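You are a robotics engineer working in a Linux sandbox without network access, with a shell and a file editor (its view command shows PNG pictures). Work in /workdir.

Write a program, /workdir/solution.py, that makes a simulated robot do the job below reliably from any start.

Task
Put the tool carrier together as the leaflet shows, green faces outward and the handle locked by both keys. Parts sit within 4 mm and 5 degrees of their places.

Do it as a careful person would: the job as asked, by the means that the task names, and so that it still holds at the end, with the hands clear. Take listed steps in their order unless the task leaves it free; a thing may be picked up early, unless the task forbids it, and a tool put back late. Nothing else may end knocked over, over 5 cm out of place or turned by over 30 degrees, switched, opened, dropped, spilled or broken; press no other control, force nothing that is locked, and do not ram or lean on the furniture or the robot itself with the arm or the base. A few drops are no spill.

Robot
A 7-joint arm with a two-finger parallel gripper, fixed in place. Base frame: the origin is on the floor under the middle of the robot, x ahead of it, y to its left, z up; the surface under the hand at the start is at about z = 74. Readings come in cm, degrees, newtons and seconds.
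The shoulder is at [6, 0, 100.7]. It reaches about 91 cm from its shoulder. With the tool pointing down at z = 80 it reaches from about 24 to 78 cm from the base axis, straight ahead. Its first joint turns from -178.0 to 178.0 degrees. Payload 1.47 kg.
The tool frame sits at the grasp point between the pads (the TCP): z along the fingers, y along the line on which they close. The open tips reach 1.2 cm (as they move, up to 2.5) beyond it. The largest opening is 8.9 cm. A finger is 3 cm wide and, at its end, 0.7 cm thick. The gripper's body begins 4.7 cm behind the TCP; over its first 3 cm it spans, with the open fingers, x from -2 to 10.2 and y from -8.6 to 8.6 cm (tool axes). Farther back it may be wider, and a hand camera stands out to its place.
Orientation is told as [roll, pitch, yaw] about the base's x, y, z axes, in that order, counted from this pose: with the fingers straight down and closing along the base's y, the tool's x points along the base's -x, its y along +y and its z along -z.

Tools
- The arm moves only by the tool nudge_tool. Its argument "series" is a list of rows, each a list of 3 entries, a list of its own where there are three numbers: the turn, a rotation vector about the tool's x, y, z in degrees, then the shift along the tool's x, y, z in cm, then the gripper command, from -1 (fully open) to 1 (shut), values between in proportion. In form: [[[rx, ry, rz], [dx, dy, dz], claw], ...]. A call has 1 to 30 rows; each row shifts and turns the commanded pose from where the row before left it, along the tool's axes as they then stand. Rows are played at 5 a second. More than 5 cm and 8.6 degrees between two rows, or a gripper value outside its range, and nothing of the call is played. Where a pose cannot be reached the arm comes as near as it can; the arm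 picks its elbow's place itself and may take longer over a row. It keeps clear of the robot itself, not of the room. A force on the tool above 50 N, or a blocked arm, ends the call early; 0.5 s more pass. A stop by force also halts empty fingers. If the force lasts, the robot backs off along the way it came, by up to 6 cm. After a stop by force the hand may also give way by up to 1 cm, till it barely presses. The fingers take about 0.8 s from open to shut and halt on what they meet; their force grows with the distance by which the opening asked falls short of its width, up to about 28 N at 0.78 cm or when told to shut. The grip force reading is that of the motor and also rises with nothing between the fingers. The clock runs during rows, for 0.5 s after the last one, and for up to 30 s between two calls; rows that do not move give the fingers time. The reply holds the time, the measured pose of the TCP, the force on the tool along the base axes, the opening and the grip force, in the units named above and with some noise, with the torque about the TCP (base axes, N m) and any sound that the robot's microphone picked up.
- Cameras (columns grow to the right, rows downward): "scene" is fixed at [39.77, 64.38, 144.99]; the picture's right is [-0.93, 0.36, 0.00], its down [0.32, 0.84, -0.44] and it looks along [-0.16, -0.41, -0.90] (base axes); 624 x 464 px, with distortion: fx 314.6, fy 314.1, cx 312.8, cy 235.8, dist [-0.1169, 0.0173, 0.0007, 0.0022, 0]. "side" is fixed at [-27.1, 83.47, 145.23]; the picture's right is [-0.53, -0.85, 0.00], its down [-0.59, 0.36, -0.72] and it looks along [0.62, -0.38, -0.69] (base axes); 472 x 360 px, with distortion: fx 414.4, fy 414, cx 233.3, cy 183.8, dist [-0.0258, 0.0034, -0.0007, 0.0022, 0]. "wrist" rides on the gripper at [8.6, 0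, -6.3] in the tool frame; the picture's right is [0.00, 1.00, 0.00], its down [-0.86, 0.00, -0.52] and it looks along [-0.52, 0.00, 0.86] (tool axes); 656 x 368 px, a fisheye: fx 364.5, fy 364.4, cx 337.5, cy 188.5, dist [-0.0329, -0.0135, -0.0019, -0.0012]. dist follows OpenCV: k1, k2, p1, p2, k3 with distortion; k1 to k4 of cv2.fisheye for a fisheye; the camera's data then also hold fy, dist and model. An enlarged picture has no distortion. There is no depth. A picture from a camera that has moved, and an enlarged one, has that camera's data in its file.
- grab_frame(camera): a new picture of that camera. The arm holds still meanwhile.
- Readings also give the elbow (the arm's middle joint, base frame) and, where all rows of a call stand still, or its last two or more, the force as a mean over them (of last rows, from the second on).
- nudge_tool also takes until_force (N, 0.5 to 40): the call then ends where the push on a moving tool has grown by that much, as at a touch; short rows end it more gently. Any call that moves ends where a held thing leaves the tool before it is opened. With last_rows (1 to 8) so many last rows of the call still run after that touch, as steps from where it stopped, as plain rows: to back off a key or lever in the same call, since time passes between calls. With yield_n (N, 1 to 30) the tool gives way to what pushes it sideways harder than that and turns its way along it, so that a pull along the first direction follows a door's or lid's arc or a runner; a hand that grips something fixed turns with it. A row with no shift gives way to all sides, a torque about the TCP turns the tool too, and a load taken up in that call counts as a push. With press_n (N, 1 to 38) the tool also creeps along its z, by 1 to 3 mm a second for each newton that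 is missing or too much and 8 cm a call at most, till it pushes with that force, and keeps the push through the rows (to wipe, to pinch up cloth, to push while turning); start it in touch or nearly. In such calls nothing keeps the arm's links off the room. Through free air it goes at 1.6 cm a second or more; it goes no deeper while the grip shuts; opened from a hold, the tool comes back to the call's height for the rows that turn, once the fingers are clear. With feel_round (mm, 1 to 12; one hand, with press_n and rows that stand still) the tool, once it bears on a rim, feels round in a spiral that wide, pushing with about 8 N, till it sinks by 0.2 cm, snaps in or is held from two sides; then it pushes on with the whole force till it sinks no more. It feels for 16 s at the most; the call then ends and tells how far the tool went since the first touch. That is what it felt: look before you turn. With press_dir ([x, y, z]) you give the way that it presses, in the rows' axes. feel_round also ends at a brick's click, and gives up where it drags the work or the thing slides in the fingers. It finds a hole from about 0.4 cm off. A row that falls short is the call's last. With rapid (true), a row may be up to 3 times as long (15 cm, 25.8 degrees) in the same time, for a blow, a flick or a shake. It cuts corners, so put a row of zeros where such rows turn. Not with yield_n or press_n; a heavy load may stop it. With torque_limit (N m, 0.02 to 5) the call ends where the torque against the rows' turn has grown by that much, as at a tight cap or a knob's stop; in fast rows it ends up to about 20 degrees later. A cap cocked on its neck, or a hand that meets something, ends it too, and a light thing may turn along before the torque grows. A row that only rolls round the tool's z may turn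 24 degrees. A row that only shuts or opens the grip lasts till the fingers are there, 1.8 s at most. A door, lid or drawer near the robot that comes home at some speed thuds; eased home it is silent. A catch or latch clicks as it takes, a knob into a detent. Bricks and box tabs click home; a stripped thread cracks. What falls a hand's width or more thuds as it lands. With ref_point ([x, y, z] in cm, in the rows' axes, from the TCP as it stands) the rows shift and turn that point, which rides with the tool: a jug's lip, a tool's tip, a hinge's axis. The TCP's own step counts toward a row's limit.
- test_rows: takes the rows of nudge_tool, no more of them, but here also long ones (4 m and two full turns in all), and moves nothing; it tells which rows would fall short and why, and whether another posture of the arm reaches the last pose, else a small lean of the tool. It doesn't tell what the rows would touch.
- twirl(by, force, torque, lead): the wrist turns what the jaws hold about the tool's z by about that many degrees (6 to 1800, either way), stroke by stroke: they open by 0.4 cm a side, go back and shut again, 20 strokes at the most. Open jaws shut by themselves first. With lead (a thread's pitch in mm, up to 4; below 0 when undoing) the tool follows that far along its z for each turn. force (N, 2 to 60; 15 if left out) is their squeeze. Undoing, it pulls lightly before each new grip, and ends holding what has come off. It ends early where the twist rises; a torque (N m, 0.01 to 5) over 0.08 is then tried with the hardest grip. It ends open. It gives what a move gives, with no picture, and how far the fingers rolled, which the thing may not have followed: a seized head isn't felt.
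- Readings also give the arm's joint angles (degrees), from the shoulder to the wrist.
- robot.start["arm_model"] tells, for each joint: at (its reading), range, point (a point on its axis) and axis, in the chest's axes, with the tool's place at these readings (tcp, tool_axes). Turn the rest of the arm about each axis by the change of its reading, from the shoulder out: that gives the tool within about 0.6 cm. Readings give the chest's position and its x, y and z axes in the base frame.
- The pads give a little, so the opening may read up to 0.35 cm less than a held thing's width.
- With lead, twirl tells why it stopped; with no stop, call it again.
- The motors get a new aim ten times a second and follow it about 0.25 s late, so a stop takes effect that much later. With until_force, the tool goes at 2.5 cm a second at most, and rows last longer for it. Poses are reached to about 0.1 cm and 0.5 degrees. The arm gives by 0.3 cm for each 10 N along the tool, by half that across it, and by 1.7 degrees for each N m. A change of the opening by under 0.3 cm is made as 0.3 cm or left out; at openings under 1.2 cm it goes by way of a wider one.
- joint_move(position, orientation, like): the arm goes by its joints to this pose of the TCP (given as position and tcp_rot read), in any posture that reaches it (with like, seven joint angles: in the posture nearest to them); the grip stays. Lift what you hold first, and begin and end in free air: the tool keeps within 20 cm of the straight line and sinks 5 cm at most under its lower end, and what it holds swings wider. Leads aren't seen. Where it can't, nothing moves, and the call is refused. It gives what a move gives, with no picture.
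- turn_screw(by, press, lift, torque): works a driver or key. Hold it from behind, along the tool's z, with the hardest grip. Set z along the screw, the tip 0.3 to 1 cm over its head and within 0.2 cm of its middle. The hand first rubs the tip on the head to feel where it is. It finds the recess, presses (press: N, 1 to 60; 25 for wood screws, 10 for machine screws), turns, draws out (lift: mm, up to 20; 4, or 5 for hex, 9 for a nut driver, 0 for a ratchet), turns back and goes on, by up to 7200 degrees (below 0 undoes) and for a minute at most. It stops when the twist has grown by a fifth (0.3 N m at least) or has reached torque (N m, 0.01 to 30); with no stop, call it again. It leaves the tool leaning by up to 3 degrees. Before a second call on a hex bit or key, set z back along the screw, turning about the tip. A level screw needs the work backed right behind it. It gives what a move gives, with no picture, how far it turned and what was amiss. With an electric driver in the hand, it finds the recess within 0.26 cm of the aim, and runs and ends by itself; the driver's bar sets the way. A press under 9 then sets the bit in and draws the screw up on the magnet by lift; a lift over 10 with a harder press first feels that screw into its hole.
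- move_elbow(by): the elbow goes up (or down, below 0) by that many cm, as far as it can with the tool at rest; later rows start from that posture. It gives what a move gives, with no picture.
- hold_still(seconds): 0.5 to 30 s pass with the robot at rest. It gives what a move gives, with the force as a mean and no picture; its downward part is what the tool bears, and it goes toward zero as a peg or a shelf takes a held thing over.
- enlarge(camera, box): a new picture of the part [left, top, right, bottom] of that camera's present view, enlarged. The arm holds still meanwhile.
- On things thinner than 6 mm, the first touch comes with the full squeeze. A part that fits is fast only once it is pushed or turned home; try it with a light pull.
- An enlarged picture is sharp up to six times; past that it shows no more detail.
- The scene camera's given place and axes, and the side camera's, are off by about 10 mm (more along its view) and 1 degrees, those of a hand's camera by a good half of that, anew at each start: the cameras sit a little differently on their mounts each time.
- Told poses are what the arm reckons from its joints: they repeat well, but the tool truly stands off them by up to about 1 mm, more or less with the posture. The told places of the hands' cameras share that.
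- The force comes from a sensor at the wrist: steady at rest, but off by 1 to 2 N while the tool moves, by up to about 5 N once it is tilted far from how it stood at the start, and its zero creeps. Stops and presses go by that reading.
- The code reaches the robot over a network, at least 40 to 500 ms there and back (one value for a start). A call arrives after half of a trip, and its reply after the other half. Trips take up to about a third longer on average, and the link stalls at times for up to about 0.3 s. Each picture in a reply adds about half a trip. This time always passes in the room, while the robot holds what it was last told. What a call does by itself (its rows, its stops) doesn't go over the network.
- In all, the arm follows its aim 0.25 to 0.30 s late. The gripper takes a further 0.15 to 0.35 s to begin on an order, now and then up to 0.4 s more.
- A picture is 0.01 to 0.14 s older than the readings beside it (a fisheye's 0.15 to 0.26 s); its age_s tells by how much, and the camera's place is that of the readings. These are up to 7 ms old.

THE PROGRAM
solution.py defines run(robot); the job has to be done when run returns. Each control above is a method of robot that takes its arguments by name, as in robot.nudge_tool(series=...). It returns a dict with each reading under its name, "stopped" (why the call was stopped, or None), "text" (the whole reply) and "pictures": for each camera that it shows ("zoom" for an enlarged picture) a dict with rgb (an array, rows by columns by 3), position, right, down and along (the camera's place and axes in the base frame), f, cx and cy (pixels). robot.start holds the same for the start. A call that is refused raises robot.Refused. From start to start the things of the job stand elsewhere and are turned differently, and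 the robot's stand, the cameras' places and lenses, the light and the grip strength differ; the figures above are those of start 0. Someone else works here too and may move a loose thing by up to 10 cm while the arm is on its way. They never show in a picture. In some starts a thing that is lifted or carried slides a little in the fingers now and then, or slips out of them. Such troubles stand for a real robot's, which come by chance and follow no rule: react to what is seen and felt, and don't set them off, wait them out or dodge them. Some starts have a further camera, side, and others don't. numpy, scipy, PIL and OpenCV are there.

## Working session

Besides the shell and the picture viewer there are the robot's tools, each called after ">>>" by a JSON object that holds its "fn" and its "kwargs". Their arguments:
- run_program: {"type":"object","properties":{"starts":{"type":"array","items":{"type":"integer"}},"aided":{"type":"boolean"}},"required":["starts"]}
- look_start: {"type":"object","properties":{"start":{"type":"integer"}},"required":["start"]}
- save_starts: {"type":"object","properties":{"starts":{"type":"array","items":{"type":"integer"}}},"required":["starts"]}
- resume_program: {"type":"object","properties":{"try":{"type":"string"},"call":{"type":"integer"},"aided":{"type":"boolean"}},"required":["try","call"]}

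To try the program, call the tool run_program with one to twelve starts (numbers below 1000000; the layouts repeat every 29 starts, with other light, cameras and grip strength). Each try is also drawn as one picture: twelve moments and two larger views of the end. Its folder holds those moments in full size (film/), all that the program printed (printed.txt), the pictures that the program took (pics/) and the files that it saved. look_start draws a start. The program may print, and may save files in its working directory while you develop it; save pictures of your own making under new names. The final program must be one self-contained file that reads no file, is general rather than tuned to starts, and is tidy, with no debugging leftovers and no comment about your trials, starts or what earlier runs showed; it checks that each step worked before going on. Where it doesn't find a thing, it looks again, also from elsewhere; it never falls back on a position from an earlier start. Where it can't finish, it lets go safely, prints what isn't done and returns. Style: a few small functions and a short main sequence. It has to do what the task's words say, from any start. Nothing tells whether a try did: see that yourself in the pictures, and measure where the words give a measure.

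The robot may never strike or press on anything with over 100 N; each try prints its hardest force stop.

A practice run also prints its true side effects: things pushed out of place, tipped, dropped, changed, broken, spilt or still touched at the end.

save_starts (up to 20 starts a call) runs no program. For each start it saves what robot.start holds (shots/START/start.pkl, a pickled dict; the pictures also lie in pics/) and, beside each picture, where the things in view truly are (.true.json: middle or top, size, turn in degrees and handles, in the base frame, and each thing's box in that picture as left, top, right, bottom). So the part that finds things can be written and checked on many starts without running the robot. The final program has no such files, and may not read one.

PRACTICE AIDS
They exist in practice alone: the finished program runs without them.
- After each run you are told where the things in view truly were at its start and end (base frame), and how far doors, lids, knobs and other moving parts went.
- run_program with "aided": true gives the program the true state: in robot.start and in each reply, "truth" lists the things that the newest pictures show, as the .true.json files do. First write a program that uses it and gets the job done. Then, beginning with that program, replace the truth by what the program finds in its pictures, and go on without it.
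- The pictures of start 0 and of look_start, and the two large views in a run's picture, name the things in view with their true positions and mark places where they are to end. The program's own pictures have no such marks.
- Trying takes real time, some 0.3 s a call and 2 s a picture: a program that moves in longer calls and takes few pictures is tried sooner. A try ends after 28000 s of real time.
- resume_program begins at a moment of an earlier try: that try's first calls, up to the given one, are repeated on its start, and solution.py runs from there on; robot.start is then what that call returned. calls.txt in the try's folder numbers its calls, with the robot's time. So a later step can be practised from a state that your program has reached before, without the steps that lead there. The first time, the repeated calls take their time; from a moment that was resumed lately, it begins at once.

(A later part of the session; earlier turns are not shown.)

```bash
cd /workdir; sed -n 331,600p src/40_see.py
```

```text
    for k, height in enumerate(LEVELS):
        here = top_map.__wrapped__(views, height)
        colours[:, :, k], lines[:, :, k] = here[0] * odds[..., None], here[1] * odds
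    for view in views:
        view.set_mount(inv(view.told) @ view.pose)
    for part in known:
        corners = voxels(apply(part.pose, part.shape.corners))
        box = np.array(list(product(*[range(min(index), max(index) + 1) for index in corners])))
        inside = tuple(box[part.shape.distances(apply(inv(part.pose), box * CELL + ORIGIN)).min(1) < -0.1].T)
        colours[inside], lines[inside] = -3, 0
    return colours, lines


def fitness(shape, poses, colours, lines):
    """For many poses at once: how well the edges lie on the lines and the skin on its colour, above the table."""
    turns, places = poses[:, :3, :3].astype(np.float32), poses[:, None, :3, 3]
    edges, few = shape.edges[::len(shape.edges) // 90], slice(None, None, len(shape.skin) // 30 + 1)
    points, ways, skin = (v @ turns.transpose(0, 2, 1) for v in (edges[:, 0], edges[:, 1], shape.skin[few, 0]))
    in_view = np.clip(0.5 + np.maximum(turns[:, 2] @ edges[:, 2].T, turns[:, 2] @ edges[:, 3].T), 0, 1)
    doubled = (ways[..., 0] - 1j * ways[..., 1]) ** 2 * in_view
    on_lines = (lines[voxels(points + places)] * doubled).real.sum(1) / (abs(doubled).sum(1) + 10)
    in_colour = colours[(*voxels(skin + places), shape.skin_colours[few])].mean(1)
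    return on_lines + 0.2 * in_colour - 0.3 * np.maximum(TABLE - 0.2 - (points + places)[..., 2].min(1), 0)


def stacked(turns, places):
    poses = np.tile(np.eye(4), (len(turns), 1, 1))
    poses[:, :3, :3], poses[:, :3, 3] = turns, places
    return poses


def best_few(shape, poses, scores, count, each):
    """The numbers of the best poses, but only so many from each patch of the table."""
    order = np.argsort(-scores)
    patches = np.floor((poses[order, :2] @ np.r_[shape.middle, 1]) / 3) @ [1, 1000]
    by_patch = np.argsort(patches, kind="stable")
    ranks = np.arange(len(order)) - np.searchsorted(patches[by_patch], patches[by_patch])
    return order[np.sort(by_patch[ranks < each])[:count]]


def tumbled_poses(shape, colours, lines, rng, count=150000):
    """Likely poses at any tilt: an edge is laid on a line at random, and the better poses are varied step by step."""
    near_colour = ndimage.maximum_filter(colours[..., sorted(set(shape.colours))].sum(3), 3).clip(0)
    odds = (abs(lines) ** 3 * near_colour).ravel().astype(float) + 1e-12
    seeds, edges = rng.choice(len(odds), count, p=odds / odds.sum()), rng.choice(shape.edges, count)
    yaws = np.angle(lines.ravel()[seeds], True) / 2 + 180 * rng.integers(2, size=count)
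    turns = Rotation.from_euler("xyz", np.c_[rng.uniform(0, 360, count), rng.normal(0, 18, count), yaws], True).as_matrix()
    turns = turns @ np.stack([edges[:, 1], edges[:, 2], np.cross(edges[:, 1], edges[:, 2])], 1)
    places = np.transpose(np.unravel_index(seeds, lines.shape)) * CELL + ORIGIN - np.einsum("nij,nj->ni", turns, edges[:, 0])
    poses = stacked(turns, places)
    scores = np.concatenate([fitness(shape, batch, colours, lines) for batch in np.array_split(poses, 30)])
    steps = np.r_[0.3 + shape.size / 15, 70 / (shape.size.sum() - shape.size)]
    for keep, size in zip(np.geomspace(3000, 500, 14).astype(int), np.geomspace(1, 0.2, 14)):
        best = best_few(shape, poses, scores, keep, keep // 25)
        poses, scores = poses[best], scores[best]
        for moves in rng.normal(0, size, (12, len(best), 6)) * rng.integers(2, size=(12, len(best), 6)) * steps:
            moved = stacked(Rotation.from_rotvec(moves[:, 3:], True).as_matrix(), moves[:, :3] + shape.middle)
            varied = poses @ moved @ shift(*-shape.middle)
            rated = fitness(shape, varied, colours, lines)
            poses[rated > scores], scores = varied[rated > scores], np.maximum(rated, scores)
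    return poses[best_few(shape, poses, scores, 70, 5)]


def laid_level(part):
    """The part in the nearest of the ways in which it can lie on the table or stand in the stand."""
    rests = [resting(part.shape, T) for T in LYING + [turn(x=-95.8)] * (part.shape is END)] + [shift(z=0.5)]
    options = [part.at(shift(z=TABLE) @ turn(z=heading(part.pose[:, 0])) @ rest) for rest in rests]
    for level in options:
        level.pose[:2, 3] += (part.middle() - level.middle())[:2]
    return min(options, key=lambda level: norm(level.cloud() - part.cloud(), axis=1).max())


def polished(part, views, known, bare):
    """A row of likeness and part, after fitting its pose with all freedom; if it then lies about level, it is laid level."""
    near = facing_views(part, views)
    settle([([part], shift(*part.middle()), np.array([1, 1, 1, 8, 8, 8.0]))], near, known, (0.5, 0.3, 0.18, 0.12))
    if part.shape in (SLAT, BAR) and part.pose[2, 2] < 0:
        part.pose = part.pose @ shift(z=part.shape.size[2]) @ turn(x=180)
    level = laid_level(part)
    if norm(level.cloud() - part.cloud(), axis=1).max() < 0.4:
        settle([([level], shift(*level.middle()), ON_TABLE)], near, known)
        part = level
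    possible = part.cloud()[:, 2].min() > TABLE - 0.3 and not any(overlap(part, other) for other in known)
    return likeness(part, near, known) * possible * (0.7 + 0.3 * bare[voxels(part.cloud())[:2]].mean()), part


def hunt(shape, guesses, views, known, bare):
    """The row of likeness and part that comes of the best guess, or of turning it round in its place."""
    rated = sorted((polished(Part(NAMES[shape], shape, pose), views, known, bare) for pose in guesses), key=lambda row: -row[0])
    turns = np.r_[180 * np.eye(3), 12 * np.eye(3), -12 * np.eye(3), [[90, 0, 0], [-90, 0, 0]]]
    turns = [shift(*shape.middle) @ turn(*v) @ shift(*-shape.middle) for v in turns]
    rated += [polished(part.at(part.pose @ T), views, known, bare) for _, part in rated[:3] for T in turns]
    return max(rated, key=lambda row: row[0])


def overlap(a, b, share=0.03):
    inside = b.shape.distances(apply(inv(b.pose), a.cloud())).min(1) < -0.12
    return inside.mean() > share or norm(a.middle() - b.middle()) < 1.5


def matched_rays(views):
    """Pairs of views, and of directions in their cameras, that show the same spot."""
    sift, spots, pairs = cv2.SIFT_create(1500, contrastThreshold=0.02), [], []
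    for view in views:
        mask = cv2.erode(view.clear.astype(np.uint8), np.ones((41, 41), np.uint8))
        points, marks = sift.detectAndCompute(cv2.cvtColor(view.rgb, cv2.COLOR_RGB2GRAY), mask)
        pixels = np.reshape([p.pt for p in points], (-1, 2)) - 0.25
        spots.append((unit(np.c_[(pixels - view.centre) / view.focus, np.ones(len(pixels))]), marks))
    for (i, (a, marks_a)), (j, (b, marks_b)) in combinations(enumerate(spots), 2):
        if len(a) > 2 and len(b) > 2 and 5 < norm(views[i].pose[:3, 3] - views[j].pose[:3, 3]) < 55:
            pairs += [(i, j, a[m.queryIdx], b[m.trainIdx]) for m, second in cv2.BFMatcher().knnMatch(marks_a, marks_b, 2)
                      if m.distance < 0.7 * second.distance]
    return [np.array(column) for column in zip(*pairs)]


def triangulate(views, mount, i, j, a, b):
    """The spots where matched rays meet, and by what angle they miss each other."""
    poses = np.array([view.told @ mount for view in views])
    a, b = np.einsum("nij,nj->ni", poses[i, :3, :3], a), np.einsum("nij,nj->ni", poses[j, :3, :3], b)
    base, normal = poses[j, :3, 3] - poses[i, :3, 3], np.cross(a, b)
    depth = (np.cross(base, b) * normal).sum(1) / (normal ** 2).sum(1)
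    miss = (base * normal).sum(1) / np.hypot(norm(np.cross(base, a), axis=1), norm(np.cross(base, b), axis=1))
    return poses[i, :3, 3] + depth[:, None] * a, np.degrees(miss)


def mount_from_spots(views):
    """How the camera sits on the hand, from spots seen twice; also those spots."""
    rays, mount = matched_rays(views), np.zeros(6)
    for scale in (1.0, 0.3, 0.08):
        def misses(v):
            return np.r_[triangulate(views, twist(v), *rays)[1], 0.05 * v]
        mount = least_squares(misses, mount, loss="cauchy", f_scale=scale).x
    spots, miss = triangulate(views, twist(mount), *rays)
    return twist(mount), spots[abs(miss) < 0.12]


def mount_from_edges(views, parts, mount):
    """Refines the camera's seat together with the poses of the parts on the table."""
    for reach in (0.3, 0.2, 0.15, 0.12):
        size = 6 + 6 * len(parts)
        stiffness, force = np.diag(np.r_[[4.0] * 6, np.tile(ON_TABLE ** -2.0 * [1, 1, 100, 100, 100, 1], len(parts))]), np.zeros(size)
        for k, part in enumerate(parts):
            index = np.r_[:6, 6 + 6 * k:12 + 6 * k]
            for trace in traces(part, views, parts, reach):
                offset, weight = trace.nearest()
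                slopes = np.c_[-trace.slopes(trace.view.pose), trace.slopes(shift(*part.middle()))]
                weighted = slopes.T * weights(trace, offset, weight)
                stiffness[np.ix_(index, index)] += weighted @ slopes
                force[index] += weighted @ offset
        moves = np.linalg.solve(stiffness, force).reshape(-1, 6)
        mount = mount @ twist(moves[0])
        for view in views:
            view.set_mount(mount)
        for part, move in zip(parts, moves[1:]):
            displace([part], shift(*part.middle()), move)
    return mount


def surroundings(views, parts, spots):
    """Points on the things that are not of the kit, and how far each cell lies inside the bare table."""
    seen, tinted = 0, 0
    for view in views:
        for part in parts:
            view.blank(part.shape.pieces, part.pose, 0.4)
        pixels = view.pixels(np.dstack([GRID, np.full(GRID.shape[:2], TABLE)]))
        shown = sample(view.clear, pixels) > 0.99
        seen, tinted = seen + shown, tinted + shown * view.colours_at(pixels)[..., ANY]
    top_map.cache_clear()
    colours, _, count = top_map.__wrapped__(views, 1.4)
    low = ndimage.binary_opening((colours[..., ANY] > 0.6) & (count > 1), np.ones((2, 2)))
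    low = GRID[low & ~ndimage.binary_erosion(low, iterations=2) & (norm(GRID - SHOULDER[:2], axis=2) < 85)]
    low = thinned(np.c_[low, np.full(len(low), TABLE + 2.0)], 0.8)
    for side in parts:
        # Light from the sides tints the table next to them.
        low = low[(SIDE.distances(apply(inv(side.pose), low)).min(1) > 4.5) | (side.shape is not SIDE)]
    spots = thinned(spots[(spots[:, 2] > TABLE + 3) & (spots[:, 2] < TABLE + 32)], 0.7)
    spots = spots[cKDTree(clouds(parts)).query(spots)[0] > 2]
    spots = spots[cKDTree(spots).query(spots, 3)[0][:, 2] < 6]
    spread = np.array([(x, y, z) for x, y in ((2, 0), (-2, 0), (0, 2), (0, -2)) for z in range(2, -30, -2)])
    tall = (spots[:, None] + spread).reshape(-1, 3)
    tall = thinned(tall[tall[:, 2] > TABLE], 2.0)
    bare = (tinted < 0.4 * seen) & (distance_map(tall) > 4) | (distance_map(clouds(parts)) < 1.5)
    bare = ndimage.binary_closing(bare, np.ones((3, 3)))
    return np.vstack([low, tall]), ndimage.distance_transform_edt(bare & (norm(GRID - SHOULDER[:2], axis=2) > 24)) * CELL


def thinned(points, spacing):
    return points[np.unique(np.floor(points / spacing), axis=0, return_index=True)[1]]


def confirmed(part, views, others, least=0.6):
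    """Fits a part's pose on its level, and tells whether the views show it there."""
    near = facing_views(part, views)
    settle([([part], shift(*part.middle()), ON_TABLE)], near, others)
    note("  confirm", part.name, likeness(part, near, others))
    return likeness(part, near, others) > least


def stand_contents(parts):
    return [Part(NAMES[shape], shape, stand.pose @ seat) for stand in parts if stand.shape is STAND for shape, seat in IN_STAND]


def missing(parts):
    return [shape for shape, count in KIT.items() for _ in range(count - sum(part.shape is shape for part in parts))]


def find_standing(views, parts):
    """Adds to the known parts those of the kit that stand on the table or in the stand."""
    least = 0.6 if parts else 0.35
    radius = norm(GRID - SHOULDER[:2], axis=2)
    allowed = (top_map(views, 0.7)[2] > 1) & (radius > 24) & (radius < 88)
    for shape in dict.fromkeys(missing(parts)):
        if shape is STAND:
            for model in (FULL_STAND, STAND):
                parts += [Part("stand", STAND, p.pose) for p in detect(model, missing(parts).count(STAND), views, parts, allowed)]
            seats = stand_contents(parts)
            parts += [p for p in seats if p.shape in missing(parts) and confirmed(p, views, parts + seats, least)]
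        elif shape is not KEY:
            parts += detect(shape, missing(parts).count(shape), views, parts, allowed)


def askew_in_stand(parts):
    """Ways in which dividers and keys may have fallen back into the stand."""
    ways = {KEY: [shift(z=1.2) @ turn(x, y) @ shift(z=-1.2) for x, y in product((-12, 0, 12), repeat=2)],
            DIVIDER: [SAME] + [shift(x * side, 0, 0.75) @ turn(y=-9 * side) for side in (-1, 1) for x in (0.6, 1.3, 2)]}
    return [part.at(part.pose @ way) for part in stand_contents(parts) for way in ways[part.shape]]


def find_fallen(views, parts, lost, bare):
    """Adds the parts that are still missing, however they lie, the plainest first; most likely they are near the lost ones."""
    rng = np.random.default_rng(int(views[0].rgb.sum()))
    odds = np.where(bare, 1, 0.4) * (0.5 + 0.5 * ramp(distance_map(clouds(lost, SHOULDER[None])), 35, 12))
    while shapes := [shape for shape in dict.fromkeys(missing(parts)) if shape is not STAND]:
        maps, guesses = unexplained(views, parts, odds), lost + askew_in_stand(parts)
        rated = [hunt(shape, [*tumbled_poses(shape, *maps, rng), *(p.pose for p in guesses if p.shape is shape)], views, parts, bare)
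                 for shape in shapes]
        note("hunt", [(part.name, round(score, 2)) for score, part in rated])
        top, count = max(score for score, _ in rated), len(parts)
        for score, part in sorted(rated, key=lambda row: -row[0]):
            if score >= max(0.55, min(top, 0.72)) and not any(overlap(part, other) for other in parts[count:]):
                parts.append(part)
        if len(parts) == count:
            return


def turned_right(part, views, others, bare):
    """A part that seems to stand may be upside down, or on its side."""
    return hunt(part.shape, [part.pose], views, others, bare)[1] if part.shape in (SIDE, DIVIDER, HOLDER, BAR) else part
```

```bash
cd /workdir; cat src/50_plan.py
```

```text
# ---------------------------------------------------------------- planning

ROOM = 0.3

# The leaflet's steps: the part, and its place in the carrier's frame.
STEPS = ([("end", shift(9.3 * s) @ turn(z=90 * s)) for s in (-1, 1)]
         + [("slat", shift(0, y, 1.2)) for y in (0, -3.0, 3.0)]
         + [("side", shift(0, -5.235)), ("side", shift(0, 5.235) @ REVERSED)]
         + [("divider", shift(x, 0, 2.6) @ turn(z=90)) for x in (-3.4, 3.4)]
         + [("bit holder", shift(0, 0, 5.2)), ("handle bar", shift(0, 0, 11.7))]
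         + [("key", shift(x, 0, 10.65) @ turn(z=90)) for x in (-10.46, 10.46)])

# Per shape: its thickness, the height of the finger tips on it, and the offsets and pitches to choose from.
GRIPS = {END: (1.4, 11.0, [0], [0, 10, 20, 30, 40, -10, -20]),
         SLAT: (3.0, 0.3, [-4.65], [-11]),
         SIDE: (1.2, 3.15, [0, 1, -1, 5.5, -5.5], [0, 10, 20, 30, -10]),
         DIVIDER: (0.8, 1.65, [-2.0, -2.4, 2.0, 2.4], [25, 30, 35, -25, -30]),
         HOLDER: (2.4, 0.25, [-0.8, -0.5, -1.2], [10, 5, 15, 20]),
         BAR: (1.8, 0.25, [-2.7], [40, 45, 30, 20, 10, 0]),
         KEY: (0.8, 4.5, [0], [0, 8, -8])}
# For a part that lies anyhow: the axis to grip across, the axis to choose a spot along, and these spots.
HOLDS = {END: [(1, 0, [0]), (0, 2, [11.6])], KEY: [(0, 2, [4.4]), (1, 2, [4.4]), (2, 0, [0])],
         **{shape: [(1, 0, spots), (2, 0, spots)] for shape, spots in (
             (SLAT, [0, 3, -3, 5, -5]), (SIDE, [0, 2, -2, 5, -5]), (DIVIDER, [2.9, -2.9]), (HOLDER, [0, 1.2, -1.2]),
             (BAR, [0, 3, -3, 6, -6]))}}
# A flat end is gripped by its slanting edges; when raised, it swings this far about a hinge at this height, and slips a little.
SWING, HINGE, CREEP = 74.0, 10.2, 0.5
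# How far the bar is from its place when it sets out, and when it balances in the first end.
SLIDE, BALANCE = 23.6, 9.3

# A way to take a part: the tool's pose in the part's frame, how the fingers come down, and how the place is turned.
Grip = namedtuple("Grip", "cost pose thickness opening lean flip")


def standing_grips(shape, tips):
    """Rows of a cost, a tool pose in the part's frame and the thickness between the fingers."""
    width, low, offsets, pitches = GRIPS[shape]
    for offset, pitch, flip in product(offsets, pitches, (SAME, REVERSED)):
        height = (tips or low) + 1.55 * abs(np.sin(np.radians(pitch)))
        yield (0.02 * abs(offset - offsets[0]) + (0.03 if shape is BAR else 0.004) * abs(pitch - pitches[0]),
               shift(z=height) @ flip @ DOWN @ shift(offset) @ turn(y=pitch) @ shift(z=-tip_depth(width)), width)


@lru_cache(None)
def any_grips(shape):
    """The same for a part that lies anyhow."""
    rows = []
    for (across, long, spots), sign in product(HOLDS[shape], (1, -1)):
        frame, (x, y) = np.eye(4), np.eye(3)[[long, across]]
        frame[:3, :3] = np.c_[x, sign * y, np.cross(x, sign * y)]
        points = apply(inv(frame), shape.edges[:, 0])
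        pitches = (0, 12, -12) if shape is END and long else (0, 15, -15, 30, -30, 38, -38, 45, -45, 52, -52)
        for spot, rise, pitch, flip in product(spots, (0, 0.25, 0.5), pitches, (SAME, REVERSED)):
            heights, corner = points[abs(points[:, 0] - spot) < 3, 2], 1.55 * np.sin(np.radians(pitch))
            low = heights.min() + rise + (GRIPS[shape][1] if frame[2, 2] else 0.17)
            if heights.max() - low > (0.6 if pitch else 0.35) + 0.5 * (shape is END):
                tips = shift(spot - corner, 0, low + abs(corner)) @ turn(y=pitch) @ flip @ DOWN
                along, _, depth = apply(inv(tips), points).T
                between = points[(abs(along) < 1.55) & (depth < 0), 1]
                width = np.ptp(between)
                rows.append((0.15 * abs(abs(spot) - spots[0]) + 3 * rise + 0.03 * abs(pitch) * (shape is END and long),
                             frame @ shift(y=between.min() + width / 2) @ tips @ shift(z=-tip_depth(width)), width))
    return rows


def hinged(shape, grip):
    return shape is END and abs(grip[0, 1]) > 0.5


def hanging(shape, grip):
    """The tool's pose in the part's frame once the part is raised."""
    if not hinged(shape, grip):
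        return grip
    return shift(z=HINGE + CREEP) @ turn(x=-SWING * np.sign(grip[1, 2])) @ shift(z=-HINGE) @ grip


def lean_of(pose, grip):
    return np.degrees(np.arccos(np.clip(-pose[2, :3] @ grip[:3, 2], -1, 1)))


def lands(shape, grip, place):
    """Whether a part held like this can be put down as at place: with the fingers beside it and the hand above it."""
    grip = hanging(shape, grip)
    return lean_of(place, grip) < 55 and abs(place[2, :3] @ grip[:3, 1]) < 0.2


def grips(shape, pose, place, tips=None):
    """The grips by which a part can go from lying as at pose to lying as at place."""
    if upright(pose) and upright(place):
        return list(standing_grips(shape, tips))
    rows = []
    for cost, grip, width in any_grips(shape):
        leans, askew = np.array([lean_of(pose, grip), lean_of(place, hanging(shape, grip))]), abs(pose[2, :3] @ grip[:3, 1])
        if leans[0] < 55 and askew < (0.2 if hinged(shape, grip) else 0.65) and lands(shape, grip, place):
            rows.append((cost + 0.4 * ((leans / 45) ** 2).sum() + 2 * askew, grip, width))
    return rows


def by_tail(grip):
    """The bar's second grip: farther back, where it stays outside of the end, and deeper."""
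    return shift(9.2 * np.sign(grip[0, 3]), 0, -0.35 - 1.55 * abs(grip[2, 0])) @ grip


def clearance(solid, pose, points):
    near = points[abs(points - apply(pose, solid.middle)).max(1) < solid.size.max() / 2 + 6]
    return solid.distances(apply(inv(pose), near)).min(initial=5.0)


def hand_room(tool, width, points):
    """How far the hand and the wrist stay from the points, and the camera from the table."""
    wrist = norm(points - wrist_joint(tool), axis=1).min(initial=11.0) - 6
    camera = (tool @ CAMERA)[2, 3] - TABLE - 3
    return min(wrist, camera, clearance(gripper(round(width, 1)), tool, points))


def strain(tool, width, points, wanted):
    """0 for a tool pose with all the room it wants; 10 or more for one that will not do."""
    spare = spare_reach(tool)
    if spare < 0.4 or abs(polar(tool)[3]) > 166:
        return 20.0
    room, lowest = hand_room(tool, width, points), apply(tool, gripper(round(width, 1)).corners)[:, 2].min()
    return 10.0 * (room < 0.08 or lowest < TABLE + 0.08) + max(0, 1 - room / wanted) + 0.3 * max(0, 1 - spare / 4)


def leaned(tool, angle):
    return shift(z=0.03 * abs(angle)) @ tool @ shift(z=1) @ turn(x=angle) @ shift(z=-1)


def ways_to_take(part, place, points, tips=None):
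    """The grips for a move, each with the cost of getting it, the cheapest first."""
    ways = []
    for cost, grip, width in grips(part.shape, part.pose, place, tips):
        leans = (0, 4, -4, 8, -8) if spare_reach(part.pose @ grip) < 1 else (0,)
        taking = min((strain(leaned(part.pose @ grip, lean), min(width + extra, FULL_OPEN), points, 2.0) + 0.1 * (2 - extra)
                      + 0.05 * abs(lean), min(width + extra, FULL_OPEN), lean) for extra in (2.0, 0.9) for lean in leans)
        ways.append(Grip(cost + taking[0], grip, width, *taking[1:], SAME))
    return sorted(ways, key=lambda way: way.cost)


def best_grip(part, place, points, ways=None):
    """The grip that suits both ends of a move best."""
    best = Grip(np.inf, *[None] * 5)
    for way in ways_to_take(part, place, points) if ways is None else ways:
        tools = [hanging(part.shape, way.pose)]
        if part.shape is BAR and place[2, 3] > TABLE + 5 and upright(place):
            tools = [shift(SLIDE * np.sign(way.pose[0, 3])) @ way.pose, by_tail(way.pose)]
        for flip in (SAME, REVERSED) if upright(place) and part.shape not in LOPSIDED else (SAME,):
            if way.cost < best.cost:
                cost = way.cost + sum(strain(place @ flip @ tool, way.thickness + 0.5, points, 0.7) for tool in tools)
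                best = min(best, way._replace(cost=cost, flip=flip), key=lambda option: option.cost)
    return best


def within_reach(tool):
    """The pose, drawn towards the shoulder as far as the arm needs it."""
    inward = shift(*0.5 * unit((SHOULDER - tool[:3, 3]) * [1, 1, 0]))
    while spare_reach(tool) < 0.4 and polar(tool)[1] > 45:
        tool = inward @ tool
    return tool


def route(start, goal, width, points, held=None):
    """Legs that go up, round and down, as low as is safe."""
    options = []
    for rise in range(0, 30, 3):
        height = max(start[2, 3], goal[2, 3]) + rise
        a, b = (within_reach(shift(z=height - T[2, 3]) @ T) for T in (start, goal))
        legs = [line(start, a), sweep(a, b), line(b, goal)]
        room = min(hand_room(tool, width, points) for tool in legs[1])
        if held:
            hanging = inv(start) @ shift(z=-2) @ held.pose
            room = min([room] + [clearance(held.shape, tool @ hanging, points) for tool in legs[1]])
        options.append((min(room, 1.5) - 0.01 * rise, legs))
        if room > 1.5:
            break
    return max(options, key=lambda option: option[0])[1]


def distance_map(points):
    """How far each cell of the table lies from the nearest point."""
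    cells = np.rint((points[:, :2] - GRID[0, 0]) / CELL).astype(int)
    free = np.ones(GRID.shape[:2], bool)
    free[tuple(cells[((cells >= 0) & (cells < free.shape)).all(1)].T)] = False
    return ndimage.distance_transform_edt(free) * CELL


def table_spots(length, width):
    """Poses all over the table in front of the arm, and the cells that a rectangle covers at each."""
    poses = np.array([around(bearing, radius, TABLE) @ turn(z=yaw) for radius in np.arange(32, 64, 1.5)
                      for bearing in np.arange(-50, 95, 85 / radius) for yaw in range(0, 180, 10)])
    area = np.array(list(product(np.linspace(-0.5, 0.5, 13) * length, np.linspace(-0.5, 0.5, 8) * width, [0], [1])))
    cells = np.rint(((poses[:, :2] @ area.T).transpose(0, 2, 1) - GRID[0, 0]) / CELL).astype(np.int16)
    return poses, (cells[..., 0], cells[..., 1])


def spread_out(poses, cost, count):
    """The numbers of the cheapest poses that are not much alike."""
    cost, chosen = cost.copy(), []
    for _ in range(count):
        k = cost.argmin()
        chosen.append(k)
        turned = np.degrees(np.arccos(np.clip(abs(poses[:, :2, 0] @ poses[k, :2, 0]), 0, 1)))
        cost[norm(poses[:, :2, 3] - poses[k, :2, 3], axis=1) + turned / 5 < 5.5] = np.inf
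    return chosen


def clouds(parts, *more):
    return np.vstack([part.cloud() for part in parts] + list(more))


def end_order(site, parts, clutter):
    """The cost of the best way to stand the ends up at the site, which end goes first, and the site turned to suit."""
    options = []
    for ends, flip in product(permutations([p for p in parts if p.shape is END]), (SAME, REVERSED)):
        rest = [p for p in parts if p.shape is not END]
        first, second = (end.at(site @ flip @ place) for end, (_, place) in zip(ends, STEPS))
        cost = 10 * (clearance(END, first.pose, ends[1].cloud()) < 1)
        cost += best_grip(ends[0], first.pose, clouds(rest + [ends[1]], clutter)).cost
        cost += best_grip(ends[1], second.pose, clouds(rest + [first], clutter)).cost
        options.append((cost, ends[0], site @ flip))
    return min(options, key=lambda option: option[0])


def later_cost(site, parts, clutter):
    """How awkward the remaining parts are to fetch once the ends stand at the site."""
    ends = [Part("end", END, site @ place) for _, place in STEPS[:2]]
    cost = 0
    for part in parts:
        places = [place for name, place in STEPS if name == part.name]
        if places and part.shape is not END and upright(part.pose):
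            others = [p for p in parts if p is not part and p.shape is not END and ORDER[p.name] >= ORDER[part.name]]
            cost += min(best_grip(part, site @ place, clouds(ends + others, clutter)).cost for place in places[:1])
    return cost


ORDER = {name: k for k, (name, _) in enumerate(STEPS + [("stand", None)])}


def in_the_way(site, parts):
    """The parts that lie where the carrier is to stand; upright ends are the carrier's own beginning."""
    return [p for p in parts if p.shape is not STAND and not (p.shape is END and upright(p.pose))
            and (abs(apply(inv(site), p.cloud())[:, :2]) < [12.2, 7.6]).all(1).any()]


def choose_site(parts, clutter, bare):
    """Where to build: on bare table, with room round it and for the bar, and few parts to clear away."""
    poses, cells = table_spots(22.8, 13.6)
    fixed = distance_map(clouds([p for p in parts if p.shape not in (END, SLAT, HOLDER)]))[cells].min(1)
    edge = bare[cells].min(1)
    cost = 100.0 * (np.minimum(fixed, edge) < 1.2) + 2 * ramp(fixed, 6, 1) + 1.5 * ramp(edge, 5, 1)
    for part in parts:
        if part.shape in (SLAT, HOLDER):
            apart = distance_map(part.cloud())[cells].min(1)
            cost += np.where(apart < 1.2, 2.0, ramp(apart, 4, 1))
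    outward = poses[:, :2, 3] - SHOULDER[:2]
    cost += 0.03 * abs(norm(outward, axis=1) - 48) + 4 * ramp(abs((unit(outward) * poses[:, :2, 0]).sum(1)), 0.4, 1)
    options = []
    for k in spread_out(poses, cost, 8):
        if not options or cost[k] + 5 < min(option[0] for option in options):
            left = [p for p in parts if p not in in_the_way(poses[k], parts)]
            options.append((cost[k] + later_cost(poses[k], left, clutter), poses[k], left))
            note("site", cost[k], options[-1][0], poses[k][:2, 3], heading(poses[k][:, 0]), len(parts) - len(left))
    ranked = [(total, *end_order(site, left, clutter)) for total, site, left in sorted(options, key=lambda o: o[0])[:3]]
    note("ends", [(round(r[0], 1), round(r[1], 1)) for r in ranked])
    return min(ranked, key=lambda r: r[0] + r[1])[2:]


def next_rests(part):
    """Rows of a cost and a way to put a part down: upright, else on end, from where it can be stood up, else flat."""
    flat = [(7, T) for T in LYING[2:]]
    if part.shape is KEY:
        return flat + [(9, ON_END[0]), (9, ON_END[1])]
    if upright(part.pose) or part.shape is END:
        return [(0, SAME)]
    level = abs(part.pose[2, :3]).max() > 0.999
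    return [(0, SAME)] + [(3, T) for T in ON_END if level] + flat + [(7, LYING[1])]


def choose_parking(part, site, others, clutter, bare, held=None):
    """A row of cost, place and grip: a free spot at which the hand can put a part down and take it again for its next move."""
    carrier = apply(site, np.array(list(product(range(-12, 13), range(-7, 8), range(0, 16, 3))), float))
    free, points = np.minimum(distance_map(clouds(others, carrier)), bare - 1), clouds(others, clutter, carrier)
    best = np.inf, None, None
    for extra, rotation in next_rests(part):
        rest = resting(part.shape, rotation)
        ways = [held._replace(cost=0)] if held else ways_to_take(part, rest, clouds(others, clutter))
        ways = [way for way in ways if way.cost < 10 and lands(part.shape, way.pose, rest)]
        if not ways or extra + ways[0].cost > best[0]:
            continue
        size = np.ptp(apply(rest, part.shape.corners), axis=0)
        poses, cells = table_spots(*size[:2])
        cost = extra + 10 * ramp(free[cells].min(1), 5 + size[2] / 3, 0) + 0.04 * norm(poses[:, :3, 3] - part.middle(), axis=1)
        onward = SAME if upright(rest) or upward(rest)[0] or part.shape is KEY else ON_END[0]
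        for k, flip in product(spread_out(poses, cost, 12), (SAME, REVERSED)[:2 - (upright(rest) and part.shape not in LOPSIDED)]):
            place = poses[k] @ flip @ rest
            grip = best_grip(part, place, points, ways)
            if grip.cost < 10 and cost[k] + grip.cost < best[0]:
                again = ways_to_take(part.at(place), onward, points)[0].cost
                best = min(best, (cost[k] + grip.cost + again, place @ grip.flip, grip), key=lambda row: row[0])
    note("parking", part.name, best[0])
    return best


def lying_on(part, parts):
    """The parts that rest on this one."""
    def depth(other, rise):
        raised = shift(z=rise) @ part.pose
        return min(clearance(part.shape, raised, other.cloud()), clearance(other.shape, other.pose, part.at(raised).cloud()))

    return [p for p in parts if p is not part and depth(p, 0.6) < min(depth(p, 0) - 0.2, -0.15)]


def blocking(part, movable, fixed):
    """The movable parts that keep the hand from the best grip that the fixed points allow."""
    ways = [way for _, rest in next_rests(part) for way in ways_to_take(part, rest, fixed) if way.cost < 10]
    options = [[p for p in movable if p is not part and hand_room(part.pose @ way.pose, way.opening, p.cloud()) < 0.1]
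               for way in sorted(ways, key=lambda way: way.cost)[:20]]
    return min(options, key=len, default=[])


def choose_drag(part, others, clutter, bare):
    """The pose at which the shut fingers rest on a part, and the shift that takes it away from its neighbours and into reach."""
    free = np.minimum(distance_map(clouds(others)), 2) + np.minimum(bare, 2) - 0.02 * abs(norm(GRID - SHOULDER[:2], axis=2) - 50)
    points, cloud = clouds(others, clutter), part.cloud()
    top = cloud[norm(cloud[:, :2] - part.middle()[:2], axis=1) < 1.5, 2].max()
    spot, options = shift(*part.middle()[:2], top) @ turn(z=heading(part.middle() - SHOULDER)), []
    for way, yaw, lean in product((turn(z=angle)[:3, 0] for angle in range(0, 360, 20)), range(0, 360, 45), (0, 30)):
        tool = spot @ turn(y=-lean) @ turn(z=yaw) @ DOWN @ shift(z=-tip_depth(0) - lean / 30)
        room = np.mean([free[voxels(cloud + t * way)[:2]].mean() for t in (1, 2.5, 5)])
        options.append((sum(strain(shift(*t * way) @ tool, 0, points, 1.0) for t in (0, 5)) + lean / 15 - 10 * room, tool, 5 * way))
    return min(options, key=lambda option: option[0])[1:]
```

```bash
cd /workdir; sed -n 1,370p src/60_work.py
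```

```text
# ---------------------------------------------------------------- handling

TOUR = ([(bearing, 69, 0, 31) for bearing in range(90, -60, -20)] + [(b, 46, -90, 14) for b in (-35, 0, 35, 70)]
        + [(b, 50, 90, 14) for b in (75, 45, 15, -15)])
PADS = np.array([0, 0, 1.5])
AS_TAKEN = np.array([0.08, 0.05, 0.03, 0.1, 0.25, 0.1])
IN_SLOT = np.array([0.1, 0.1, 0.03, 1.0, 0.3, 0.5])
PLAY = {END: [0.3, 0.3, 0.01, 0.2, 0.02, 2], SLAT: [0.2, 0.2, 0.01, 0.05, 0.02, 1], SIDE: [0.2, 0.2, 0.02, 0.4, 0.05, 1],
        DIVIDER: [0.1, 0.1, 0.02, 0.4, 0.1, 1], HOLDER: [0.1, 0.2, 0.02, 0.2, 0.1, 1], BAR: [0.3, 0.1, 0.05, 0.4, 0.1, 0.5],
        KEY: [0.1, 0.1, 0.05, 1, 1, 2]}
AS_ONE = np.array([0.3, 0.3, 0.02, 0.03, 0.03, 0.6])


class Bench:
    """The arm, and what is known of the things on the table."""

    def __init__(self, robot):
        self.arm = Arm(robot)
        self.mount = np.eye(4)
        self.parts, self.built, self.lost = [], [], []
        self.clutter, self.bare, self.ever_bare, self.site = np.zeros((0, 3)), None, False, shift(z=TABLE)
        self.held = self.grip = self.as_taken = self.in_hand = self.taken_from = None

    def loose(self, name=None):
        return [p for p in self.parts if p not in self.built and name in (None, p.name)]

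    def movable(self):
        return [p for p in self.loose() if p.shape is not STAND]

    def others(self, part):
        return [p for p in self.parts if p is not part]

    def points(self, without=None):
        return clouds([p for p in self.parts + self.lost if p not in (self.held, without)], self.clutter)

    def lose(self, part, why):
        """The trouble of a part that has to be sought anew."""
        if part not in self.built:
            self.parts.remove(part)
            self.lost.append(part)
        return Trouble(f"the {part.name} {why}")

    def moved(self, stopped=None):
        """Lets the held part follow the hand; a slip or a stop is a trouble."""
        part = self.held
        if part and self.arm.opening < 0.8 * self.grip.thickness - 0.45:
            self.held, part.pose = None, self.arm.pose @ self.in_hand
            part.pose[2, 3] += TABLE - part.cloud()[:, 2].min()
            raise self.lose(part, "slipped out of the fingers")
        if part:
            part.pose = self.arm.pose @ self.in_hand
        if stopped:
            raise Trouble(stopped)

    def travel(self, goal, width=None):
        legs = route(self.arm.pose, goal, self.arm.opening, self.points(), self.held)
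        poses = [pose for leg in legs for pose in leg + [leg[-1]] * 2]
        self.moved(self.arm.play(poses, width, rest=0))
        if gap(self.arm.pose, goal)[0] > 2:
            raise Trouble("the arm did not get there")

    def view(self, width=380):
        view = View(self.arm.picture(width), self.arm.opening, self.mount)
        keep_view(self, view)  # dev
        return view

    def view_of(self, spot, roll, pitch, height):
        self.travel(within_reach(aimed(spot, roll, pitch, height)))
        self.arm.raise_elbow()
        return self.view(460)


def check_carrier(bench, views):
    """Drops from the built parts those that are no longer in their place, and all that came after them."""
    if bench.built:
        near = facing_views(bench.built[0], views)
        refit(bench.built, carrier_frame(bench), AS_ONE, [2.4, 2.4, 0, 0, 0, 8], near, bench.parts)
        settle([([p], p.pose, PLAY[p.shape]) for p in bench.built], near, bench.parts)
        note("carrier", [round(edge_share(p, near, bench.parts), 2) for p in bench.built])
        for step, part in enumerate(bench.built):
            if (part.shape is not SLAT or len(bench.built) < 7) and edge_share(part, near, bench.parts) < 0.4:
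                del bench.built[step:]


def close_views(bench, attempt):
    """Views from all round of the spots where parts were lost."""
    spots = []
    for part in reversed(bench.lost):
        if part.shape in missing(bench.parts) and all(norm(part.middle() - spot) > 14 for spot in spots):
            spots.append(np.r_[part.middle()[:2], TABLE + 1])
    return tuple(bench.view_of(spot, roll + 13 * attempt % 30, pitch, 30) for spot in spots[:2]
                 for roll, pitch in ((-130, 10), (-70, 15), (-15, 30), (-15, -5), (40, 15), (100, 10)))


def take_stock(bench, attempt):
    """Tours the table with the wrist camera and finds the kit; each attempt has other viewpoints."""
    bench.moved(bench.arm.go(within_reach(shift(z=113 - bench.arm.pose[2, 3]) @ bench.arm.pose)))
    bench.arm.jaws(FULL_OPEN)
    views = tuple(bench.view_of(around(bearing - 7 * attempt % 11, radius, TABLE)[:3, 3], roll, pitch, 47)
                  for bearing, radius, roll, pitch in TOUR)
    keep_tour(bench, views)  # dev
    bench.mount, spots = mount_from_spots(views)
    for view in views:
        view.set_mount(bench.mount)
    check_carrier(bench, views)
    for part in [p for p in bench.loose() if not confirmed(p, views, bench.parts, 0.4 if p.in_stand() else 0.6)]:
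        bench.lose(part, "is gone")
    known = len(bench.parts)
    find_standing(views, bench.parts)
    if attempt:
        for k in range(known, len(bench.parts)):
            bench.parts[k] = turned_right(bench.parts[k], views, bench.others(bench.parts[k]), bench.ever_bare)
        close = close_views(bench, attempt)
        keep_close(bench, close)  # dev
        find_fallen(views + close, bench.parts, bench.lost, bench.ever_bare)
    bench.lost = [p for p in bench.lost if p.shape in missing(bench.parts)]
    bench.mount = mount_from_edges(views, bench.parts, bench.mount)
    bench.clutter, bench.bare = surroundings(views, bench.parts, spots)
    bench.ever_bare = bench.ever_bare | (bench.bare > 0)
    note_stock(bench)  # dev
    if bench.built:
        inspect(bench)
    elif attempt == 0 and missing(bench.parts):
        raise Trouble("not all parts were found")


def check_there(bench, part, views):
    note("  there", part.name, edge_share(part, views, bench.parts))
    snapshot(bench, "sight")
    if edge_share(part, views, bench.parts) < 0.45:
        raise bench.lose(part, "is not where it was")


def sight(bench, part):
    """Measures a part from where the hand is."""
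    views = [bench.view()]
    before = part.pose  # dev
    if part.in_stand():
        stand = [p for p in bench.loose() if p.shape is STAND or p.in_stand()]
        settle([(stand, part.pose, AS_ONE), ([part], part.pose, IN_SLOT)], views, bench.parts)
    else:
        settle([([part], shift(*part.middle()), ON_TABLE)], views, bench.parts)
    note("  sight", part.name, untwist(inv(before) @ part.pose))
    check_there(bench, part, views)


def grasp(bench, part, grip):
    """Closes the fingers, which turn and centre the part between them."""
    arm = bench.arm
    arm.jaws(0)
    note("  grip", arm.opening, grip.thickness, arm.force)
    if abs(arm.opening - grip.thickness + 0.1) > 0.28 + 0.07 * grip.thickness:
        arm.jaws(grip.opening)
        raise bench.lose(part, "is not in the fingers")
    off = untwist(inv(arm.pose) @ part.pose @ grip.pose) * [1, 0, 1, 0, 1, 0]
    bench.held, bench.grip, bench.taken_from = part, grip, part.pose
    bench.in_hand = bench.as_taken = twist(off) @ inv(grip.pose)


def backed_off(tool, part, distance):
    """The tool pose this far from a part: along the height of an upright one, else along the fingers."""
    return shift(*distance * part.pose[:3, 2]) @ tool if upright(part.pose) else tool @ shift(z=-distance)


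def take(bench, part, grip):
    """Comes down on a part, looking at it twice on the way, and grips it."""
    arm, tool = bench.arm, leaned(part.pose @ grip.pose, grip.lean)
    depth = 3.5
    if upright(part.pose):
        depth = part.cloud()[:, 2].max() - (tool @ shift(z=tip_depth(grip.opening)))[2, 3] + 1.55 * abs(tool[2, 0])
    bench.travel(within_reach(backed_off(tool, part, depth + 5)), grip.opening)
    sight(bench, part)
    tool = leaned(part.pose @ grip.pose, grip.lean)
    bench.moved(arm.go(backed_off(tool, part, depth + 0.5), 1.5))
    check_there(bench, part, [bench.view()])
    if arm.go(tool, 0.5, until_force=6) and gap(arm.pose, tool)[0] > 0.3:
        raise bench.lose(part, "is in the way of the fingers")
    grasp(bench, part, grip)


def swing_up(bench):
    """Raises a flat end about its foot until it hangs from the fingers."""
    arm, part = bench.arm, bench.held
    start, out = arm.pose, HINGE * part.pose[:3, 2]
    axis = unit(np.cross(out, [0, 0, 1]))
    angles = np.linspace(0, np.degrees(np.arccos(part.pose[2, 2])), 24)[1:]
    bench.in_hand = bench.as_taken = inv(hanging(END, inv(bench.in_hand)))
    bench.moved(arm.play([shift(*apply(turn(*angle * axis), out) - out) @ start for angle in angles], rest=0))


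def pick(bench, part, grip):
    """Takes a part and lifts it clear."""
    note("pick", part.name, grip.cost, grip.pose[:3, 3], part.pose[2, :3], grip.opening, grip.lean, polar(part.pose @ grip.pose))
    take(bench, part, grip)
    way = part.pose[:3, 2] if upright(part.pose) else np.array([0, 0, 1])
    if hinged(part.shape, grip.pose):
        swing_up(bench)
    bench.moved(bench.arm.go(within_reach(shift(*2.5 * way) @ bench.arm.pose), 0.7))


def measure(bench, margin=15):
    """Measures how the held part sits in the fingers, and where the carrier stands as seen from here.

    A slat or the bar shows too few edges to follow a slide in the fingers; these level out as they land.
    """
    part, views = bench.held, [bench.view()]
    part.pose = bench.arm.pose @ bench.as_taken
    before, ref = bench.as_taken, bench.built[0].pose if bench.built else np.eye(4)  # dev
    pads = shift(*apply(bench.arm.pose, PADS)) @ turn(z=heading(bench.arm.pose[:, 1]) - 90)
    slack = AS_TAKEN * [1, 1, 1, 1, 1 if upright(bench.taken_from) else 8, 1]
    if part.shape in (SLAT, BAR):
        settle([([part], pads, slack)], views, bench.parts)
    else:
        slide = 1.5 if part.shape in LOPSIDED else 0.6
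        swing = 16 if hinged(part.shape, bench.grip.pose) else 8
        refit([part], pads, slack, [0.5 * (part.shape is not KEY), 0, slide, 0, swing, 0], views, bench.parts, 0.2 - slide, margin)
    if bench.built:
        refit(bench.built, carrier_frame(bench), AS_ONE, [3.0 if part.shape is BAR else 0.8, 0.8, 0, 0, 0, 2.5], views, bench.parts)
    bench.in_hand = inv(bench.arm.pose) @ part.pose
    note("  measure", likeness(part, views, bench.parts), untwist(inv(pads) @ part.pose @ inv(bench.arm.pose @ before) @ pads), "carrier", untwist(inv(bench.site) @ bench.built[0].pose @ inv(ref) @ bench.site) if bench.built else "")
    snapshot(bench, "measure")


def bring(bench, pose, step=3.5, **guard):
    """Moves the held part to a pose."""
    bench.moved(bench.arm.go(pose @ inv(bench.in_hand), step, **guard))


def wriggle(bench, pose, sway):
    """Sways the held part from side to side while easing it down."""
    moves = [pose[:3, :3] @ [sway * np.sin(6 * np.pi * t), sway * np.sin(4 * np.pi * t), -0.35 * t]
             for t in np.arange(1, 25) / 24]
    bench.arm.play([shift(*move) @ bench.arm.pose for move in moves], until_force=9)
    bench.moved()
    note("  wriggle", untwist(inv(pose) @ bench.held.pose), bench.arm.force)


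def lower(bench, pose, step=0.15, sways=(0.12, 0.22)):
    """Lowers the held part to a pose, wriggling it where it catches; gives the height by which it falls short."""
    for sway in (*sways, None):
        bench.arm.go(pose @ inv(bench.in_hand), step, until_force=3)
        bench.moved()
        short = bench.held.pose[2, 3] - pose[2, 3]
        note("  lower", untwist(inv(pose) @ bench.held.pose), bench.arm.force)
        if short < 0.3 or sway is None:
            return short
        wriggle(bench, pose, sway)


def let_go(bench, rise):
    arm, part = bench.arm, bench.held
    if upward(part.pose)[0]:
        # A part that stands on end topples at the least jerk.
        for width in arm.opening + np.array([-0.17, 0.17, 0.55]):
            arm.jaws(width)
    arm.jaws(bench.grip.thickness + (0.6 if upright(bench.taken_from) else 1.2))
    bench.held = None
    bench.moved(arm.go(backed_off(arm.pose, part, 2), 0.7, rest=0))
    bench.moved(arm.go(within_reach(backed_off(arm.pose, part, rise)), 1.5))


def set_down(bench, place):
    """Puts the held part down on the table, or in the stand."""
    slot = 1.5 * bench.held.at(place).in_stand()
    bench.travel(shift(z=4.5) @ place @ inv(bench.in_hand))
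    measure(bench)
    bring(bench, shift(z=1.5 + slot) @ place, 0.5, until_force=8)
    bring(bench, shift(z=0.8 + slot) @ place)
    if lower(bench, shift(z=-0.1) @ place, sways=(0.12, 0.22) if slot else ()) > 1.2:
        raise Trouble(f"the {bench.held.name} did not come down")
    bench.held.pose = place
    let_go(bench, 3)


def withdraw(bench):
    """Draws the held part out of the carrier, or the empty hand away. A bar that is half in is left balanced."""
    arm, part = bench.arm, bench.held
    if part and part.shape is BAR and upright(bench.taken_from) and abs(part.pose[2, 3] - seat(bench, len(bench.built))[2, 3]) < 1:
        back = np.sign(bench.grip.pose[0, 3]) * part.pose[:3, 0]
        short = (part.middle() - carrier_frame(bench)[:3, 3]) @ back
        half_in = abs(bench.grip.pose[0, 3]) > BALANCE
        if short < SLIDE + 1:
            bench.moved(arm.go(shift(*((BALANCE if half_in else SLIDE + 1) - short) * back) @ arm.pose, 0.5))
        if half_in:
            let_go(bench, 1)
    bench.moved(arm.go(within_reach(shift(z=4.5) @ arm.pose), 0.5))


def parking(bench, part, held=None):
    """A place for a part and the grip to take it there; None for both if the hand has no room."""
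    return choose_parking(part, carrier_frame(bench), bench.others(bench.held or part), bench.clutter, bench.bare, held)[1:]


def spare_place(bench):
    """Where the held part can wait: a key in the stand, anything else on the table."""
    part = bench.held.at(bench.taken_from)
    if part.shape is KEY and upright(part.pose):
        holes = [p.pose @ flip for p in stand_contents(bench.parts) if p.shape is KEY for flip in (SAME, REVERSED)]
        return min(holes, key=lambda hole: gap(hole, part.pose) @ np.array([1, 0.02]))
    place = parking(bench, part, bench.grip)[0]
    return part.pose if place is None else place


def free_hand(bench):
    """Puts a held part aside, or else down where it is, and takes the hand away."""
    with suppress(Trouble):
        withdraw(bench)
        if bench.held:
            set_down(bench, spare_place(bench))
    with suppress(Trouble):
        if bench.held:
            bench.arm.go(shift(z=TABLE - bench.held.cloud()[:, 2].min() - 1) @ bench.arm.pose, 0.4, until_force=3)
            let_go(bench, 5)


def drag(bench, part):
    """Draws a part aside under the shut fingers."""
    arm = bench.arm
    tool, way = choose_drag(part, bench.others(part), bench.clutter, bench.bare)
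    note("drag", part.name, tool[:3, 3], way, polar(tool))
    bench.travel(shift(z=4) @ tool, 0)
    check_there(bench, part, [bench.view()])
    arm.go(shift(z=-2) @ tool, 0.2, until_force=2)
    arm.play(line(arm.pose, shift(*way) @ arm.pose, 0.25), press_n=4, press_dir=(-tool[2, :3]).tolist())
    note("  dragged", arm.pose[:3, 3], arm.force)
    arm.go(shift(z=6) @ arm.pose, 1)
    part.pose = shift(*way) @ part.pose
    raise bench.lose(part, "had to be drawn free")


def tidy(bench, part, waiting=()):
    """One move towards having a part stand free: it is parked, or else what hems it in is, or else it is dragged."""
    hemming = lying_on(part, bench.movable())
    if not hemming:
        place, grip = parking(bench, part)
        if grip:
            pick(bench, part, grip)
            return set_down(bench, place)
        hemming = blocking(part, bench.movable(), clouds([p for p in bench.parts if p not in bench.movable()], bench.clutter))
    note("hemmed", part.name, [p.name for p in hemming])
    for other in hemming:
        if other not in waiting:
            return tidy(bench, other, (*waiting, part))
    drag(bench, part)


def fetch(bench, parts, place, tips=None):
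    """Lifts the handiest of these parts so that it can go to the place, after turning and freeing it if need be."""
    parts = in_the_way(carrier_frame(bench), parts) or parts
    for _ in range(10):
        options = []
        for part in parts:
            if (upright(part.pose) or part.shape is KEY) and not lying_on(part, bench.movable()):
                ways = [way for way in ways_to_take(part, place, bench.points(part), tips) if way.cost < 10]
                options.append((best_grip(part, place, bench.points(part), ways), part))
        grip, part = min(options, key=lambda option: option[0].cost, default=(None, None))
        if grip and grip.cost < (np.inf if upright(part.pose) else 10):
            pick(bench, part, grip)
            return part
        tidy(bench, min(parts, key=lambda p: len(lying_on(p, bench.movable())) - abs(upward(p.pose)[0]) / 2))
    raise Trouble(f"the {parts[0].name} cannot be got at")


def survey(bench, angles=((-35, 10), (35, 28))):
    """Measures each part of the carrier from these rolls and pitches of the hand; gives the views."""
    spot = carrier_frame(bench)[:3, 3] + [0, 0, 5]
    views = [bench.view_of(spot, roll, pitch, 31) for roll, pitch in angles]
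    before = [p.pose for p in bench.built]  # dev
    refit(bench.built, carrier_frame(bench), AS_ONE, [2.4, 1.6, 0, 0, 0, 6], views, bench.parts)
    settle([([p], p.pose, PLAY[p.shape]) for p in bench.built], views, bench.parts)
```

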